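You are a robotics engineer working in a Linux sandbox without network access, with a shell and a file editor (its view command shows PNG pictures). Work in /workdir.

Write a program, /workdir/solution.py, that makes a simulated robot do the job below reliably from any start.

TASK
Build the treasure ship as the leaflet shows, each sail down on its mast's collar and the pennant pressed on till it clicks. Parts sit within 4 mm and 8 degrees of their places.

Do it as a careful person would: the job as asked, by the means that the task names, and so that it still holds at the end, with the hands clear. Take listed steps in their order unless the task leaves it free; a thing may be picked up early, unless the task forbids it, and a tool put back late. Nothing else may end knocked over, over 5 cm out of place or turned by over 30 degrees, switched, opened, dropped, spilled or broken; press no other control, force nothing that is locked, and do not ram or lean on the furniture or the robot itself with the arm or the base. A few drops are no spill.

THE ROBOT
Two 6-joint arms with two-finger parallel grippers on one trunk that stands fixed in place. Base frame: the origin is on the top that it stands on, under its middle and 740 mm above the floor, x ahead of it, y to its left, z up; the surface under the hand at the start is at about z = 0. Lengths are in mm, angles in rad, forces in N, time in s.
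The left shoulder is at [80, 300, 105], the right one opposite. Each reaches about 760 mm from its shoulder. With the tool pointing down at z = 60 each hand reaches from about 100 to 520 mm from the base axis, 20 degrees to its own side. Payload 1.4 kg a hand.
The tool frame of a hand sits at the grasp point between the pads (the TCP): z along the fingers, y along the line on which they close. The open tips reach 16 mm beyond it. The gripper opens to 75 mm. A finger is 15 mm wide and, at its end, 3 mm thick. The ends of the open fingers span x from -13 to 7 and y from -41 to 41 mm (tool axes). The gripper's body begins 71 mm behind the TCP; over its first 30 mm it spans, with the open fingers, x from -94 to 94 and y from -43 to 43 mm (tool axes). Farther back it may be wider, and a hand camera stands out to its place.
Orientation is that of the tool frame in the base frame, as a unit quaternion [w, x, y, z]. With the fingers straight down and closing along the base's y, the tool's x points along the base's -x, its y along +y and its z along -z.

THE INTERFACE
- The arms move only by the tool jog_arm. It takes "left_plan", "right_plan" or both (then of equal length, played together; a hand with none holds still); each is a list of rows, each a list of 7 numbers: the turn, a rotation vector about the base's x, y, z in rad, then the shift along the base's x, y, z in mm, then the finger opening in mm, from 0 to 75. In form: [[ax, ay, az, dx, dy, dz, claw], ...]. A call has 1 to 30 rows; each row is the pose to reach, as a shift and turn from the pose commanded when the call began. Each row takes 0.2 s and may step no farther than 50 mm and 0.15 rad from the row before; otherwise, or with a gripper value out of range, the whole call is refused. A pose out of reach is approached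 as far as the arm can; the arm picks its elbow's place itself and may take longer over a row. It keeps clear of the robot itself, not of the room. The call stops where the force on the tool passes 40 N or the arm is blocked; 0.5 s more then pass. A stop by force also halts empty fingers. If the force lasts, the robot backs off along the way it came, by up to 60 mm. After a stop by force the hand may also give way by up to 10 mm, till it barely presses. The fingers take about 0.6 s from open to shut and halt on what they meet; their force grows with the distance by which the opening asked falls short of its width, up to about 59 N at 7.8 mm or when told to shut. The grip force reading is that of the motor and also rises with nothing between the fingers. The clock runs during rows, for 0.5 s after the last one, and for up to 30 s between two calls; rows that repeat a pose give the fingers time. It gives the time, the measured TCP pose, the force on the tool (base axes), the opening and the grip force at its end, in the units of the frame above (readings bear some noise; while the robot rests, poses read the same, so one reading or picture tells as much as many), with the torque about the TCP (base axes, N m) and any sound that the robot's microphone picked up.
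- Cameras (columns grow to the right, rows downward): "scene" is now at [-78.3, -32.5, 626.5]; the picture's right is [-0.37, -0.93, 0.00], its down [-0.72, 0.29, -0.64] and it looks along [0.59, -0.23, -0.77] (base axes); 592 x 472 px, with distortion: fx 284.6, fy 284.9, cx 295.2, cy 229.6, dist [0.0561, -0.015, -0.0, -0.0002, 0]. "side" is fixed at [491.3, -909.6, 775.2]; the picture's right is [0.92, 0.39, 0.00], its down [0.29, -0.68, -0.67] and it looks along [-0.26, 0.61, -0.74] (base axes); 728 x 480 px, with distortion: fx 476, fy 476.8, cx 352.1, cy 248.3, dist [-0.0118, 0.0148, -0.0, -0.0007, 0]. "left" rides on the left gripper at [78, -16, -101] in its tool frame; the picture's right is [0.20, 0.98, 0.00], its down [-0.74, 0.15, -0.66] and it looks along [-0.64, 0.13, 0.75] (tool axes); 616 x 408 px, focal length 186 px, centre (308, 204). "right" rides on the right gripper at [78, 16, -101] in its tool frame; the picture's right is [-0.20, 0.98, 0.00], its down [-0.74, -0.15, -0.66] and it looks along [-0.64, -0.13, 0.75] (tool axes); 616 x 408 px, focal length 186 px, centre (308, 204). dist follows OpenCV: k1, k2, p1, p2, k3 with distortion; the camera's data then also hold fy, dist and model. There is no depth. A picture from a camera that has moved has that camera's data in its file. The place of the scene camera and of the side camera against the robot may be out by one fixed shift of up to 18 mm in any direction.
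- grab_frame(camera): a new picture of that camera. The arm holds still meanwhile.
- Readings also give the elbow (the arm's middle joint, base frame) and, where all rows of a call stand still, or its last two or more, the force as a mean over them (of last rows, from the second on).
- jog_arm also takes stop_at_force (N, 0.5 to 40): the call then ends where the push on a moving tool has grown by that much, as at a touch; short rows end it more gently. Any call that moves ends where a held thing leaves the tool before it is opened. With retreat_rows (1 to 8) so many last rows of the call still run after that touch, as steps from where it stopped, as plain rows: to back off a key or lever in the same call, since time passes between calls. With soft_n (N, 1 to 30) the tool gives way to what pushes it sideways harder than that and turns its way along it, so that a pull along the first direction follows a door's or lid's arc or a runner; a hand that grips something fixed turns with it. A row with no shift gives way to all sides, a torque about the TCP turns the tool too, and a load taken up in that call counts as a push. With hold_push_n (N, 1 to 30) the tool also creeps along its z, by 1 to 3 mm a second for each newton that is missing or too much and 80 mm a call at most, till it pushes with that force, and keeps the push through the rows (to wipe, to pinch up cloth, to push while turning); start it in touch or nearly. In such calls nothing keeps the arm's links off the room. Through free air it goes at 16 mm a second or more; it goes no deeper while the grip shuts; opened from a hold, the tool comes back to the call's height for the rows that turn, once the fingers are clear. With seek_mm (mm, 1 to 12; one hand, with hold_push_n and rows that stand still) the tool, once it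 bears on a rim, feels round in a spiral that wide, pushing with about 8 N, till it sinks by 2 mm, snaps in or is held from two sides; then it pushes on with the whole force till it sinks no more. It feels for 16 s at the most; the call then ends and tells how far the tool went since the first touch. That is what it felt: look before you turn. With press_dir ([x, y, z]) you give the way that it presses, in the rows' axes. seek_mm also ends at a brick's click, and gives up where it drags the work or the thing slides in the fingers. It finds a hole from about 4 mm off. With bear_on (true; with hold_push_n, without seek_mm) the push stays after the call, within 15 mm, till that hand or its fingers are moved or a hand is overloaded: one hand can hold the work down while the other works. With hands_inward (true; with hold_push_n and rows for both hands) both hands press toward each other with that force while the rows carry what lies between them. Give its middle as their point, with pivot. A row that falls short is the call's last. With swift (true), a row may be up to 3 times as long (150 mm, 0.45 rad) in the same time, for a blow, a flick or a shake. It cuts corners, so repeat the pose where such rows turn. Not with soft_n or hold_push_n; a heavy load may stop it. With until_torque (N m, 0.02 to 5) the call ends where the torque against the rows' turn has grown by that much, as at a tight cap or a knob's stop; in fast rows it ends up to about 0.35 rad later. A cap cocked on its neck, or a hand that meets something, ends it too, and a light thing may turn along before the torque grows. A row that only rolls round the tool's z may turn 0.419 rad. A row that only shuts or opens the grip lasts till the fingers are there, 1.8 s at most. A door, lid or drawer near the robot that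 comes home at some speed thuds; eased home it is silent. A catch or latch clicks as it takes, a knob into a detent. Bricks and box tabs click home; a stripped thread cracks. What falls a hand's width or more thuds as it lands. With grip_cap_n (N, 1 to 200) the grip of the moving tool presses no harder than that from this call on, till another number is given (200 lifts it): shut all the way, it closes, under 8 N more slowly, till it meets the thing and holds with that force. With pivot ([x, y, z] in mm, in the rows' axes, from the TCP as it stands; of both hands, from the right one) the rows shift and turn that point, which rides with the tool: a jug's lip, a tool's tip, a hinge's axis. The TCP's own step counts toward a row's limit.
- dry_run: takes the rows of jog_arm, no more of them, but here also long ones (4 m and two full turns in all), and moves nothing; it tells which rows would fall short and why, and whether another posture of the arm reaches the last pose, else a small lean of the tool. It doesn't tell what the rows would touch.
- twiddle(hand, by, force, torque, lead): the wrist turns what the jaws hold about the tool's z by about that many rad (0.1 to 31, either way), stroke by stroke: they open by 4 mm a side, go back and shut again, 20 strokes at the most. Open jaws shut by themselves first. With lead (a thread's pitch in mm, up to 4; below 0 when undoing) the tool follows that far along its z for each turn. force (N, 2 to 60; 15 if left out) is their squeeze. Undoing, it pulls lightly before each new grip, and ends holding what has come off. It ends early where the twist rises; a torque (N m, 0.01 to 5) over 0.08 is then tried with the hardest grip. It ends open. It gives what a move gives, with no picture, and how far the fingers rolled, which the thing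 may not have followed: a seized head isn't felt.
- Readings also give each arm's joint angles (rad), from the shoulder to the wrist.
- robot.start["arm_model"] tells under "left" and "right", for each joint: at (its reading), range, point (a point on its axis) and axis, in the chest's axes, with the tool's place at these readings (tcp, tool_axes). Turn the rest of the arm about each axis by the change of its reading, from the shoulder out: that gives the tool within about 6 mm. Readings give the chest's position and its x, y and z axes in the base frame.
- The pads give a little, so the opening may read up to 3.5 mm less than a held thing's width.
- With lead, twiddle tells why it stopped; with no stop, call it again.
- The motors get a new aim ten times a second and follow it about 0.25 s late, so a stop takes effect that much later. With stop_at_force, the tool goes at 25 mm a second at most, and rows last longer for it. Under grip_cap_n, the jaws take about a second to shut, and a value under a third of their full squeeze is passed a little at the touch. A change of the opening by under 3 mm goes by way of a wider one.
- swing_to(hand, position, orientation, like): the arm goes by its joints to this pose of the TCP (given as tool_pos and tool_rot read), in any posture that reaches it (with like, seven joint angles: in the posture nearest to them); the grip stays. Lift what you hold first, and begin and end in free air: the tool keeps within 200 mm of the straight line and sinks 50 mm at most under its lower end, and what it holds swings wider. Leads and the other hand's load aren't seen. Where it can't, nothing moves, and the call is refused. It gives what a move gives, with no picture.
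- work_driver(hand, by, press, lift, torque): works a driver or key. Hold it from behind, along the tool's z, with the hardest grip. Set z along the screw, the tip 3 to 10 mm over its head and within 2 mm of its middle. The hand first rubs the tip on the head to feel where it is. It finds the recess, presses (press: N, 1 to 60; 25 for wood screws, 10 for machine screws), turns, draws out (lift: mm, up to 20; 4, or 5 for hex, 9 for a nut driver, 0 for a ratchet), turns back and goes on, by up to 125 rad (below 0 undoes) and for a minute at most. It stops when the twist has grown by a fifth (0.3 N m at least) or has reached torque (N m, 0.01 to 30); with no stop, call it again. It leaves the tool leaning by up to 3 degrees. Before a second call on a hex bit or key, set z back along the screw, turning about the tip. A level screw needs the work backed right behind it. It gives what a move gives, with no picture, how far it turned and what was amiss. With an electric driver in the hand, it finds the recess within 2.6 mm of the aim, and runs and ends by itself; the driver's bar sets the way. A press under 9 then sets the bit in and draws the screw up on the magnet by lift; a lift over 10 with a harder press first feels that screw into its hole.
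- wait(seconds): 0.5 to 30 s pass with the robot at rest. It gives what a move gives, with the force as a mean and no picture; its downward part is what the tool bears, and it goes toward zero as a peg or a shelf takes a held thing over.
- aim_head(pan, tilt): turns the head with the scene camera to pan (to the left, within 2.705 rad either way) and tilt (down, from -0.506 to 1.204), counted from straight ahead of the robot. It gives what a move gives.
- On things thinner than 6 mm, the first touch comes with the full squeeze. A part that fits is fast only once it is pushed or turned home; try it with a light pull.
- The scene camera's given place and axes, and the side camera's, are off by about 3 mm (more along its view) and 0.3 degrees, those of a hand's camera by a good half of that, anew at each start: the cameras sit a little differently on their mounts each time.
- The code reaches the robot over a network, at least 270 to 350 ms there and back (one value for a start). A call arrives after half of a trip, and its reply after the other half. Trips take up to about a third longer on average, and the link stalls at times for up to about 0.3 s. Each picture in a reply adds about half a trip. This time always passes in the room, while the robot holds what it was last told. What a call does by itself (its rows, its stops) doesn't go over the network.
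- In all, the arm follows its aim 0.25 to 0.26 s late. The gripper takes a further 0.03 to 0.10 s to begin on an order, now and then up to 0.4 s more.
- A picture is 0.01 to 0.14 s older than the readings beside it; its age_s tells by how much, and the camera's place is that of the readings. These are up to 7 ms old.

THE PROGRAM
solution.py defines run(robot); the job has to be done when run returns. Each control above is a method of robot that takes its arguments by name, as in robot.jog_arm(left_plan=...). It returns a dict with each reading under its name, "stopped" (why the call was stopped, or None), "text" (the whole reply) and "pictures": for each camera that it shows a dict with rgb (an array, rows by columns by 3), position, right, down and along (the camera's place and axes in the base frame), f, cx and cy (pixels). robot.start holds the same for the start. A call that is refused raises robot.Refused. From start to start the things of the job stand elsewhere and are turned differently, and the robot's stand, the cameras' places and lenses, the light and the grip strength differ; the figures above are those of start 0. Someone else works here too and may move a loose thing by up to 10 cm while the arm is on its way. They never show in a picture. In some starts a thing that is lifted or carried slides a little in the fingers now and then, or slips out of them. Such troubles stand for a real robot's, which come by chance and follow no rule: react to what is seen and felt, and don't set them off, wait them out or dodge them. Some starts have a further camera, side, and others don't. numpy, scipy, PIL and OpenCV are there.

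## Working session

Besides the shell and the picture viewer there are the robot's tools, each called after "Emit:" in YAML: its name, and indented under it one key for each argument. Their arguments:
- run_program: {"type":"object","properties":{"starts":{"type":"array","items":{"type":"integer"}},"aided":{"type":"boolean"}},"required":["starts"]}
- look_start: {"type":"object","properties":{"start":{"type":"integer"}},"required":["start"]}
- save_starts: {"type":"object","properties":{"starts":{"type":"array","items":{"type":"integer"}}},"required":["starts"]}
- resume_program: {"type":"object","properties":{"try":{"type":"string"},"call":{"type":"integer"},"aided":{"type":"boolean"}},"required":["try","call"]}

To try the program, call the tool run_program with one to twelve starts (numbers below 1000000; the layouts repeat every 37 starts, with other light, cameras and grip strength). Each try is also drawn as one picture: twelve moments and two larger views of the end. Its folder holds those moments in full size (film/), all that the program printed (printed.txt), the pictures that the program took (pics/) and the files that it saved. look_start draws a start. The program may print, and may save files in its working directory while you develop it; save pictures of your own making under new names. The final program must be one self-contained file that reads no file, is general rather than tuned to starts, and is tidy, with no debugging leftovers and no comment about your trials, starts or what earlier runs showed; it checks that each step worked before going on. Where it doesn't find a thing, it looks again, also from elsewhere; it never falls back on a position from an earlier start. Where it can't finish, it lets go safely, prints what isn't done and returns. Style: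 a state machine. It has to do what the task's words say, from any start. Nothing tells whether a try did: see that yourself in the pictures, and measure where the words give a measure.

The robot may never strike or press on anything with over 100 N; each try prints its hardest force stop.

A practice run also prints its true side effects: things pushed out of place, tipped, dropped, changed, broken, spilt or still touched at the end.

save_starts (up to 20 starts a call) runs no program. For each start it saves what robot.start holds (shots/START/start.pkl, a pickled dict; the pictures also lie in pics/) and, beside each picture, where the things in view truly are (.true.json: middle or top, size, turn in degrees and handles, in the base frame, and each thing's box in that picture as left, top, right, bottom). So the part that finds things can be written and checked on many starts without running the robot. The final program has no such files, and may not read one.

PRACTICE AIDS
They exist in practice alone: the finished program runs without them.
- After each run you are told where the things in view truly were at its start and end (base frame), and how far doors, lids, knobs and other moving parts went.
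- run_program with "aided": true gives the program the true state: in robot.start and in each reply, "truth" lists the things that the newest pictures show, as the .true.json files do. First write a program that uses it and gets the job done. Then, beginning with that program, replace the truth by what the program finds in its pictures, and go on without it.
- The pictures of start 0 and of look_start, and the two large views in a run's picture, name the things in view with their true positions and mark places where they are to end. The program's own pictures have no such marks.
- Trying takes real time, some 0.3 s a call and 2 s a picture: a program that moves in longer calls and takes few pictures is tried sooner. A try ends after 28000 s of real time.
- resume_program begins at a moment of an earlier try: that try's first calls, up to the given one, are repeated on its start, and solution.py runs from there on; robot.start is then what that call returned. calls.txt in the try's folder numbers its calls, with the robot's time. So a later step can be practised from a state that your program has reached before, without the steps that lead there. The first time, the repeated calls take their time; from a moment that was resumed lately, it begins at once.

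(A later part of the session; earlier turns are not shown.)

```bash
cd /workdir; cat src/60_grasps.py src/70_rig.py; cat solution.py; cat dev/hooks.py dev/lib.py dev/lk.py dev/lay.py
```

```text
# --------------------------------------------------------------------------
# Grasps, and what it costs to use them at a pose.
# --------------------------------------------------------------------------

STAND_OFF, LIFT, HOVER = 40.0, 35.0, 14.0
Grasps = namedtuple("Grasps", "poses widths costs")


@functools.lru_cache(maxsize=None)
def grasps_of(kind):
    """Tool poses in the part's frame: from all round each pinch, wherever the fingers meet nothing else of it."""
    found = []
    points = np.vstack([kind.shape.points, kind.shape.skin])
    for pinch, sign, depth in itertools.product(kind.pinches, (1, -1), (3.0, 10.0)):
        closing = sign * np.asarray(pinch.axis)
        from_above = make_pose(pinch.point, np.transpose([np.cross(closing, -Z), closing, -Z]))
        poses = from_above @ turn(1, np.arange(24) * 15 * DEG) @ shift(4 - 0.25 * depth, 0, -depth)
        x, y, z = np.moveaxis(apply(inverse(poses), points), -1, 0)
        in_finger = (np.abs(y) > pinch.width / 2 + 0.5) & (z < 18) & (x < FINGER_EDGE + 3) & (x > finger_section(z)[0] - 3)
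        free = ~(in_finger | (z < -44)).any(1)
        found += [(pose, pinch.width, pinch.cost + 0.06 * depth) for pose in poses[free]]
    return Grasps(*(np.array(column) for column in zip(*found)))


def opening_for(width, play):
    return min(WIDE_OPEN, width + 2 * play)


def grasp_costs(side, kind, pose, obstacles, rise, play, watched=None):
    """For each grasp of a part at a pose, its cost and the tool's pose.

    The hand has to get there along its fingers and to rise from there; the camera should see the watched point.
    """
    grasps = grasps_of(kind)
    tools = pose @ kind.symmetries @ grasps.poses[:, None]
    stages = np.array([tools, tools @ shift(0, 0, -STAND_OFF), shift(0, 0, rise / 2) @ tools, shift(0, 0, rise) @ tools])
    joints, room = solve_joints(side, stages)
    room, swing = room.min(0), np.abs(joints - joints[0]).max((0, -1))
    costs = np.full(room.shape, np.inf)
    for width in np.unique(grasps.widths):
        tried = (room > 0.1) & (swing < 0.9) & (grasps.widths == width)[:, None] & (tools[..., 2, 2] < 0.3)
        space = Space(side, hand_balls(side, opening_for(width, play)), obstacles)
        if tried.any():
            tried[tried] = space.gap(joints[0, tried]) > 1.0
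        if tried.any():
            gaps = space.gaps(joints[:, tried]).min(0)
            slim = np.flatnonzero(space.hand[:, 3] < 5)
            tips, body = gaps[:, slim].min(1), np.delete(gaps, slim, axis=1).min(1)
            costs[tried] = np.where((tips > 1) & (body > 3), 3 / np.maximum(tips, 1) + 14 / np.maximum(body, 1), np.inf)
    costs += 0.25 / np.maximum(room, 0.1) + 1.5 * (1 + tools[..., 2, 2]) + 0.4 * joints[0, ..., 4] ** 2 + grasps.costs[:, None]
    if watched is not None:
        local = apply(inverse(stages[-1] @ camera_mount(side)), watched)
        costs += np.clip(6 * (np.abs(local[..., 1]) / np.maximum(local[..., 2], 1) - 0.9), 0, 3)
    rows, best = np.arange(len(costs)), costs.argmin(1)
    return costs[rows, best], tools[rows, best]
# --------------------------------------------------------------------------
# The robot at work: moving its arms and looking at things that it knows.
# --------------------------------------------------------------------------

# Friction holds each joint anywhere within this band about its command; a fading shake frees it.
FRICTION_BAND = np.array([6, 13, -14, 10, 6, 7]) * 1e-3
SETTLE, SETTLE_GENTLY = np.linspace(2.8, 0.7, 8), np.linspace(2.0, 0.8, 6)
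TOOL_JITTER = spread(1.4, 1.4, 0.4, 0.4)
PARKED = {side: np.array([1.3 * sign, -0.9, 2.0, 1.0, 0, 0]) for side, sign in SIDES.items()}
SEEN = 0.42


class Setback(Exception):
    """A step didn't work."""


class Thing(Node):
    def __init__(self, kind, pose):
        super().__init__(pose)
        self.kind, self.shape = kind, kind.shape

    @property
    def middle(self):
        return apply(self.pose, self.shape.middle)


class Arm:
    def __init__(self, side, belief, reply):
        self.side, self.belief, self.held = side, belief, None
        foot = belief.reset(Node(shift(arm_base(side))), spread(4, 3, 0.9, 0.1))
        self.linkage = belief.reset(Linkage(side, foot), Linkage.DOUBT)
        self.tool = belief.reset(Node(np.eye(4), self.linkage), TOOL_JITTER)
        axes = in_base_axes(camera_mount(side))
        self.camera = belief.reset(Node(camera_mount(side), self.tool), axes @ spread(1.5, 3.5, 0.2, 0.2) @ axes.T)
        self.read(reply)
        self.aim, self.sag = self.linkage.joints, np.zeros(6)
        self.command, self.opening = forward(side, self.aim), min(self.width, WIDE_OPEN)

    def read(self, reply):
        w, x, y, z = reply[self.side + "_tool_rot"]
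        self.read_pose(make_pose(reply[self.side + "_tool_pos"], Rotation.from_quat([x, y, z, w]).as_matrix()))
        self.width = reply[self.side + "_grip_width"]

    def read_pose(self, pose):
        joints = solve_joints(self.side, pose)[0]
        self.belief.fade(self.tool, math.exp(-norm((joints - self.linkage.joints) * JOINT_WEIGHTS) / 300), TOOL_JITTER)
        self.linkage.read(joints)

    @property
    def joints(self):
        """The joint angles of a faultless arm with the tool where it truly is."""
        return solve_joints(self.side, self.tool.pose)[0]

    def aim_for(self, pose):
        return self.linkage.reading_for(pose @ inverse(self.tool.local)) - self.sag

    def hand(self):
        load = carried(self.held.local, self.held.kind.balls) if self.held else NO_BALLS
        return np.vstack([hand_balls(self.side, max(self.opening, self.width)), load])

    def balls(self):
        frames = link_frames(self.side, self.joints)
        return np.vstack([link_balls(frames), carried(frames[-1], self.hand())])


def eased(start, end, count):
    """So many points from start to end, closer together at both."""
    pace = np.minimum(np.minimum(np.arange(1, count + 1), np.arange(count, 0, -1)), 3)
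    return start + np.outer(np.cumsum(pace) / pace.sum(), end - start)


class Rig:
    def __init__(self, robot):
        self.robot, self.belief, self.things, self.heard = robot, Belief(), [], ""
        self.arms = {side: Arm(side, self.belief, robot.start) for side in SIDES}

    def other(self, arm):
        return next(other for other in self.arms.values() if other is not arm)

    def obstacles(self, *ignored):
        return [(thing.shape, thing.pose) for thing in self.things if thing not in ignored]

    def space(self, arm):
        return Space(arm.side, arm.hand(), self.obstacles(arm.held), self.other(arm).balls())

    def play(self, arm, aims, shakes=(), **options):
        """Go through joint aims, one to a row, the last of them shaken by so many friction bands."""
        joints = np.array(aims)
        joints[len(joints) - len(shakes):] += np.outer(shakes * (-1) ** np.arange(len(shakes)), FRICTION_BAND)
        poses = [arm.command]
        for pose in forward(arm.side, np.vstack([joints, aims[-1]])):
            step = difference(pose, poses[-1])
            count = int(max(norm(step[:3]) / 49, norm(step[3:]) / 0.145)) + 1
            poses += [nudged(poses[-1], step * (i + 1) / count) for i in range(count)]
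        for first in range(1, len(poses), 30):
            chunk = poses[first:first + 30]
            rows = [np.r_[np.roll(difference(pose, arm.command), 3), arm.opening].tolist() for pose in chunk]
            reply = self.robot.jog_arm(**{arm.side + "_plan": rows}, **options)
            self.heard += reply["text"]
            self.belief.fade(arm.tool, 0.98, TOOL_JITTER)
            arm.read(reply)
            arm.command, arm.aim = chunk[-1], aims[-1]
            if reply["stopped"] or "out of reach" in reply["text"]:
                arm.aim = arm.linkage.joints
                arm.command = forward(arm.side, arm.aim)
                raise Setback(f"the {arm.side} arm stopped: {reply['stopped'] or 'out of reach'}")

    def glide(self, arm, pose, pace=12.0, shakes=(), **options):
        """Move the tool in a straight line, by so many mm a row, then shake it to rest."""
        start, aim = forward(arm.side, arm.aim), arm.aim_for(pose)
        step = difference(forward(arm.side, aim), start)
        count = int(max(norm(step[:3]), 150 * norm(step[3:])) / pace) + 1
        aims = [solve_joints(arm.side, nudged(start, step * i / count))[0] for i in range(1, count)]
        self.play(arm, aims + [aim] * max(1, len(shakes)), np.array(shakes), **options)

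    def settle(self, arm, pose, pace=12.0, shakes=SETTLE_GENTLY):
        """Glide to a pose in free air and note how far the arm sags there."""
        self.glide(arm, pose, pace, shakes)
        arm.sag += 0.6 * (np.clip(arm.linkage.joints - arm.aim, -0.015, 0.015) - arm.sag)

    def travel(self, arm, joints):
        """Go round all that stands in the way."""
        space = self.space(arm)
        route = space.path(arm.joints, joints) or space.path(arm.joints, joints, 14.0)
        if route is None:
            raise Setback(f"no free way for the {arm.side} arm")
        aims = []
        for start, end in zip(route, route[1:]):
            poses = forward(arm.side, np.linspace(start, end, 9))
            steps = np.array([difference(b, a) for a, b in zip(poses, poses[1:])])
            count = int(8 * max(norm(steps[:, :3]).max() / 40, norm(steps[:, 3:]).max() / 0.135)) + 3
            aims += [arm.aim_for(pose) for pose in forward(arm.side, eased(start, end, count))]
        self.play(arm, aims, np.zeros(0))

    def reach(self, arm, pose):
        self.travel(arm, solve_joints(arm.side, pose)[0])

    def park(self, arm):
        if np.abs(arm.joints - PARKED[arm.side]).max() > 0.15:
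            self.travel(arm, PARKED[arm.side])

    def set_fingers(self, arm, opening, **options):
        arm.opening = opening
        self.play(arm, [arm.aim], np.zeros(0), **options)

    def hand_view(self, arm):
        view = View(self.robot.grab_frame(camera=arm.side)["pictures"][arm.side])
        arm.read_pose(view.pose @ inverse(camera_mount(arm.side)))
        view.pose = arm.camera.pose
        return view

    def look(self, arm, *things):
        """Measure things with a hand's camera; gives how well each was seen."""
        view = self.hand_view(arm)
        gripper = gripper_shape(round(arm.width / 2) * 2)
        found = [self.measure(view, arm.camera, thing, [(gripper, arm.tool.pose)]) for thing in things]
        dev_look(self, arm, view, things, found)  # dev
        return found

    def wandering(self, thing):
        """How far a thing may have shifted since it was last seen: as a rule, and after a knock or a slip."""
        if any(arm.held is thing for arm in self.arms.values()):
            slip = np.diag(np.array([3.5, 0.7, 3.5, 2 * DEG, 6 * DEG, 2 * DEG]) ** 2)
            return [about(np.zeros(3), thing.local, slip * share) for share in (0.003, 1)]
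        if thing.kind in (SHORT_MAST, TALL_MAST):
            return [spread(0.1, 0.1, 0.2, 0.01), spread(2, 2, 2.5, 0.01)]
        spin = 0.01 if thing.kind.folds == Kind.ROUND else 250 / thing.shape.radius
        rock = 1.0 if thing.kind.pinches else 0.01
        return [spread(4, 2 * rock, 3 * rock, spin) * share for share in (0.002, 1)]

    def measure(self, view, camera, thing, screens=()):
        view.pose = camera.pose
        doubt = self.belief.doubt(thing, camera) + sighting_slack(view.pose[:3, 3], thing.pose, thing.shape)
        axes, screens = in_base_axes(thing.parent.pose), self.obstacles(thing) + list(screens)
        tries = [(fit_shape(view, thing.shape, thing.pose, doubt + axes @ extra @ axes.T, screens), extra) for extra in self.wandering(thing)]
        sighting, extra = tries[int(tries[1][0].quality > tries[0][0].quality + 0.06)]
        if sighting.count < 20:
            return 0.0
        if sighting.quality >= SEEN:
            self.belief.loosen(thing, extra)
            self.belief.learn(thing, camera, doubt + axes @ extra @ axes.T, sighting.pose, sighting.covariance)
        return sighting.quality

    def calibrate_camera(self, arm):
        """Find out from the fingers in its picture how a hand's camera sits on its mount."""
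        view = self.hand_view(arm)
        doubt = self.belief.doubt(arm.tool, arm.camera) + spread(0.2, 0.2, 0.2, 0.2)
        sighting = fit_shape(view, gripper_shape(round(arm.width)), arm.tool.pose, doubt)
        if sighting.quality >= SEEN:
            self.belief.learn(arm.tool, arm.camera, doubt, sighting.pose, sighting.covariance)
        note("fingers", arm.side, sighting.quality, difference(arm.camera.local, camera_mount(arm.side))[:3])  # dev
        return sighting.quality >= SEEN
import sys; sys.path.insert(0,'/workdir/dev')
from lay import *
def pick(rig,arm,th,grasp,width,cap):
    arm.opening=opening_for(width,9)
    rig.reach(arm,th.pose@grasp@shift(0,0,-STAND_OFF));rig.settle(arm,th.pose@grasp@shift(0,0,-STAND_OFF),shakes=SETTLE);rig.look(arm,th)
    rig.settle(arm,th.pose@grasp@shift(0,0,-25));rig.look(arm,th)
    for i in range(2):
        rig.settle(arm,th.pose@grasp,8);rig.look(arm,th);e=dd(th.pose@grasp,arm.tool.pose);note('grasp err',e)
        if norm(e[:3])<1.3: break
    rig.set_fingers(arm,0,grip_cap_n=cap);note('width',arm.width,DEV['last'][arm.side+'_gripper_force'])
    rig.belief.attach(th,arm.tool);arm.held=th;rig.belief.loosen(th,about(np.zeros(3),th.local,np.diag([.5,1,.5,DEG,DEG,DEG])**2))
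    rig.look(arm,th)
    rig.glide(arm,shift(0,0,LIFT)@arm.tool.pose,6);rig.look(arm,th);note('in hand',dd(th.local,inverse(grasp)),arm.width)
def place(rig,arm,th,bearer,hull,seat,step):
    B=list(dict.fromkeys([hull,bearer,th]))
    tgt=lambda h:bearer.pose@seat@shift(0,0,h)@inverse(th.local)
    err=lambda h:dd(inverse(bearer.pose@seat)@th.pose,shift(0,0,h))
    h=step.entries[0]
    rig.reach(arm,tgt(h+HOVER));rig.settle(arm,tgt(h+HOVER),shakes=SETTLE);rig.look(arm,*B)
    for h in step.entries:
        for i in range(3):
            rig.settle(arm,tgt(h+4),6);rig.look(arm,*B);e=err(h+4);note('hover',e)
            if norm(e[:2])<.6: break
        rig.glide(arm,tgt(h-6),3,SETTLE_GENTLY);note('felt',err(h-6));rig.look(arm,*B);note('entered',err(h-6))
    for h in((-5,) if 'mast' not in step.name and step.name!='pennant' else (-6,-14,-22)):
        rig.glide(arm,tgt(h),4,SETTLE_GENTLY);note('felt',h,err(0),DEV['last'][arm.side+'_ft_force']);rig.look(arm,*B);note('down',err(0))
        if err(0)[2]>h+4 and step.name!='pennant': break
    rig.glide(arm,arm.tool.pose,4,SETTLE_GENTLY)
    rig.belief.attach(th,hull);arm.held=None;rig.set_fingers(arm,opening_for(arm.width,5))
    rig.belief.loosen(th,spread(1,1,2,2))
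    rig.glide(arm,arm.tool.pose@shift(0,0,-STAND_OFF),8);rig.look(arm,*B);note('released',err(0),inverse(hull.pose)[:3]@th.pose[:,3])
def run(robot):
    robot=Spy(robot);rig=Rig(robot)
    T=robot.start['truth'];c=[t for t in T if 'hull' in t['name']][0]['centre']
    i=min(range(37),key=lambda i:norm(dict(layout(i))[HULL][:2,3]-c[:2]))
    for k,p in layout(i): rig.things.append(rig.belief.reset(Thing(k,p),spread(2,.1,.1 if k not in(SHORT_MAST,TALL_MAST) else 1,2 if k.folds<5 else .01)))
    hull=[t for t in rig.things if t.kind is HULL][0];done={None:hull}
    for a in rig.arms.values(): rig.calibrate_camera(a);rig.park(a);rig.calibrate_camera(a)
    for s in STEPS:
        if s.name in('starboard barrel','aft mast','aft sail'): continue
        if s.bearer not in done: continue
        b=done[s.bearer];S=b.pose@shift(s.seat)
        if b.kind.folds>2: S=S@turn(2,heading(hull.pose)-heading(S))
        best=(np.inf,)
        for th in rig.things:
            if th.kind is s.kind and th not in done.values():
                for h in SIDES:
                    c1,t1=grasp_costs(h,s.kind,th.pose,rig.obstacles(th),LIFT,9)
                    for yaw in ((0,) if 'sail' not in s.name and s.name!='pennant' else (0,.6,-.6,1.2,-1.2,1.8,-1.8)):
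                        c2,t2=grasp_costs(h,s.kind,S@turn(2,yaw),rig.obstacles(th),s.entries[0]+HOVER,5,apply(S,[0,0,s.entries[0]]));c=c1+c2+abs(yaw);g=c.argmin()
                        if c[g]<best[0]: best=(c[g],th,h,g,t1[g],t2[g])
        if len(best)<2: note('NO PLAN',s.name);continue
        c,th,h,g,t1,t2=best;G=grasps_of(s.kind);arm=rig.arms[h];note('=====',s.name,h,c,'grasp',G.poses[g][:3,3],G.poses[g][:3,2],G.widths[g])
        th.local=t1@inverse(G.poses[g]);seat=inverse(b.pose)@t2@inverse(G.poses[g])
        try:
            rig.park(rig.other(arm));pick(rig,arm,th,G.poses[g],G.widths[g],30);place(rig,arm,th,b,hull,seat,s);done[s.name]=th
        except Setback as e:
            note('SETBACK',e);print(s.name,e)
            if arm.held and arm.width>1: return
            if arm.held: rig.things.remove(th);arm.held=None
    for a in rig.arms.values(): rig.park(a)
    print(time.time()-DEV['t0'],time.process_time())
# dev hooks, exec'd after src
import time as _time, pickle as _pickle
np.set_printoptions(precision=1,suppress=True,linewidth=200)
DEV=dict(t=0,n=0,truth=[],pic=0,t0=_time.time())
def note(*a):
    with open('log.txt','a') as f: print('%d/%.0f'%(DEV['n'],DEV['t']),*[round(float(x),2) if isinstance(x,(float,np.floating)) else x for x in a],file=f)
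def dd(a,b): return difference(a,b)*[1,1,1,1/DEG,1/DEG,1/DEG]
class Spy:
    def __init__(s,r): s._r=r;s.start=r.start;s.Refused=r.Refused
    def __getattr__(s,n):
        def f(**k):
            r=getattr(s._r,n)(**k);DEV['n']+=1;DEV['t']=r.get('time_s',DEV['t'])
            if 'left_tool_pos' in r: DEV['last']=r
            if n=='grab_frame': DEV['truth']=r.get('truth',[]);DEV['picture']=r['pictures'][k['camera']]
            for t in r['text'].split('\n'):
                if t and t!='taken' and not t.startswith(('left_','right_','time_s','chest','head pan')) and t not in DEV.setdefault('plain',['done']): note('TEXT',t[:200])
            return r
        return f
_TN={'hull':('ship hull',0,0,29),'short mast':('short mast',0,0,73),'tall mast':('tall mast',0,0,100),'small sail':('small sail',-16.5,1.2,37),'large sail':('large sail',-27.1,.95,50),'cabin':('ship cabin',0,0,14),'roof':('cabin roof',0,0,13),'chest':('treasure chest',0,0,14.5),'barrel':('barrel',0,0,15),'rudder':('rudder',-13.5,0,28),'pennant':('masthead pennant',-13.2,0,13),'rigging tray':('ship rigging tray',0,0,13),'cargo tray':('ship cargo tray',0,0,12),'leaflet':('treasure ship leaflet',0,0,133)}
def truth_of(th):
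    nm,*c=_TN[th.kind.name];c=apply(th.pose,c);L=[t for t in DEV['truth'] if t['name']==nm]
    if not L: return ''
    t=min(L,key=lambda t:norm(t['centre']-c));per=360/th.kind.folds
    return 'err%s y%.0f t%.0f/%.0f z%.0f'%(c-t['centre'],(heading(th.pose)/DEG-t['yaw']+per/2)%per-per/2 if per>20 else 0,lean(th.pose)/DEG,t['tilt'],t['foot_top_z'][0])
def dev_look(rig,arm,view,things,found):
    note('look',arm.side[0] if arm else 's',*['| %s %.2f %s'%(t.kind.name,q,truth_of(t)) for t,q in zip(things,found)])
    if arm: view.pose=arm.camera.pose
    import os;os.makedirs('looks',exist_ok=True)
    _pickle.dump(dict(pic={**DEV['picture'],'rgb':cv2.imencode('.png',DEV['picture']['rgb'])[1]},pose=view.pose,tool=arm and arm.tool.pose,width=arm and arm.width,all=[(t.kind.name,t.pose) for t in rig.things],things=[(t.kind.name,t.pose,q) for t,q in zip(things,found)]),open('looks/%d.pkl'%DEV['n'],'wb'))
import os
os.environ.setdefault('OMP_NUM_THREADS','1');os.environ.setdefault('OPENBLAS_NUM_THREADS','1')
import glob as _g, pickle, sys, time, json
for _f in sorted(_g.glob('/workdir/src/*.py'))+['/workdir/dev/hooks.py']:
    exec(compile(open(_f).read(), _f, 'exec'), globals())
KINDS={k.name:k for k in list(globals().values()) if isinstance(k,Kind)}
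def read_q(r,side):
    q=np.array(r[side+'_joint angles'])[[0,1,3,4,5,6]]; q[4]-=math.pi/2
    if side=='left': q[[0,4,5]]*=-1
    return q
def read_T(r,side):
    w,x,y,z=r[side+'_tool_rot']; return make_pose(r[side+'_tool_pos'],Rotation.from_quat([x,y,z,w]).as_matrix())
# usage: lk.py run n1 n2 ...  (env FULL=1 whole picture, SZ size)
from models import *
def load(run,n):
    d=pickle.load(open(glob.glob(f'/workdir/runs/{run}/looks/{n}.pkl')[0],'rb'));d['pic']['rgb']=cv2.imdecode(d['pic']['rgb'],1);v=View(d['pic']);v.pose=d['pose'];return d,v
if __name__=='__main__':
    ims=[];run=None
    for n in sys.argv[1:]:
        if '_' in n: run=n.replace('_','_start');continue
        d,v=load(run,n);it=[(KINDS[k].shape,p) for k,p,q in d['things']]
        scr=it+[(KINDS[k].shape,p) for k,p in d['all'] if not any(np.allclose(p,b) for a,b in it)]+([(gripper_shape(round(d['width'])),d['tool'])] if d['tool'] is not None else [])
        small=[i for i in it if i[0].radius<120] or it
        if os.environ.get('FULL') or not it: kw=dict(k=float(os.environ.get('FULL',1)),pad=0,box=[(0,0),v.size])
        else: kw=dict(size=int(os.environ.get('SZ',330)),pad=int(os.environ.get('PAD',30)),box=np.clip(np.vstack([v.project(apply(p,s.corners))[0] for s,p in small]),0,v.size))
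        ims.append(overlay(v,[] if os.environ.get('RAW') else it,text=n+' '+' '.join('%.2f'%t[2] for t in d['things']),screens=scr,flip=d['tool'] is not None,**kw))
    grid(ims,min(len(ims),int(os.environ.get('COLS',2 if os.environ.get('FULL') else 4))))
from lib import *
import glob
KN={'ship hull':(HULL,0,0),'short mast':(SHORT_MAST,0,0),'tall mast':(TALL_MAST,0,0),'small sail':(SMALL_SAIL,16.5,-1.2),'large sail':(LARGE_SAIL,27.1,-.95),'ship cabin':(CABIN,0,0),'cabin roof':(ROOF,0,0),'treasure chest':(CHEST,0,0),'barrel':(BARREL,0,0),'rudder':(RUDDER,13.5,0),'masthead pennant':(PENNANT,13.2,0),'ship rigging tray':(RIGGING_TRAY,0,0),'ship cargo tray':(CARGO_TRAY,0,0),'treasure ship leaflet':(LEAFLET,0,0)}
def tp(t):
    k,x,y=KN[t['name']];return k,shift(t['centre'][0],t['centre'][1],t['foot_top_z'][0])@turn(2,t['yaw']*DEG)@shift(x,y,0)
def complete(T):
    L=[tp(t) for t in T];d=dict(L)
    if LEAFLET not in d: L.append((LEAFLET,shift(600,d[HULL][1,3]+20,0)@turn(2,-math.pi/2)))
    if RIGGING_TRAY not in d: L.append((RIGGING_TRAY,d[LARGE_SAIL]@shift(10,-5,-8)))
    if CARGO_TRAY not in d and RUDDER in d: L.append((CARGO_TRAY,d[RUDDER]@shift(44.5,-70,-8)))
    return L
def rawtruth(i):
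    T={}
    for f in glob.glob(f'/workdir/shots/{i}/pics/*.true.json'):
        J=json.load(open(f));J=J if isinstance(J,list) else J['things']
        for t in J: T[t['name'],tuple(t['centre'])]=t
    return list(T.values())
def layout(i): return complete(rawtruth(i))
```

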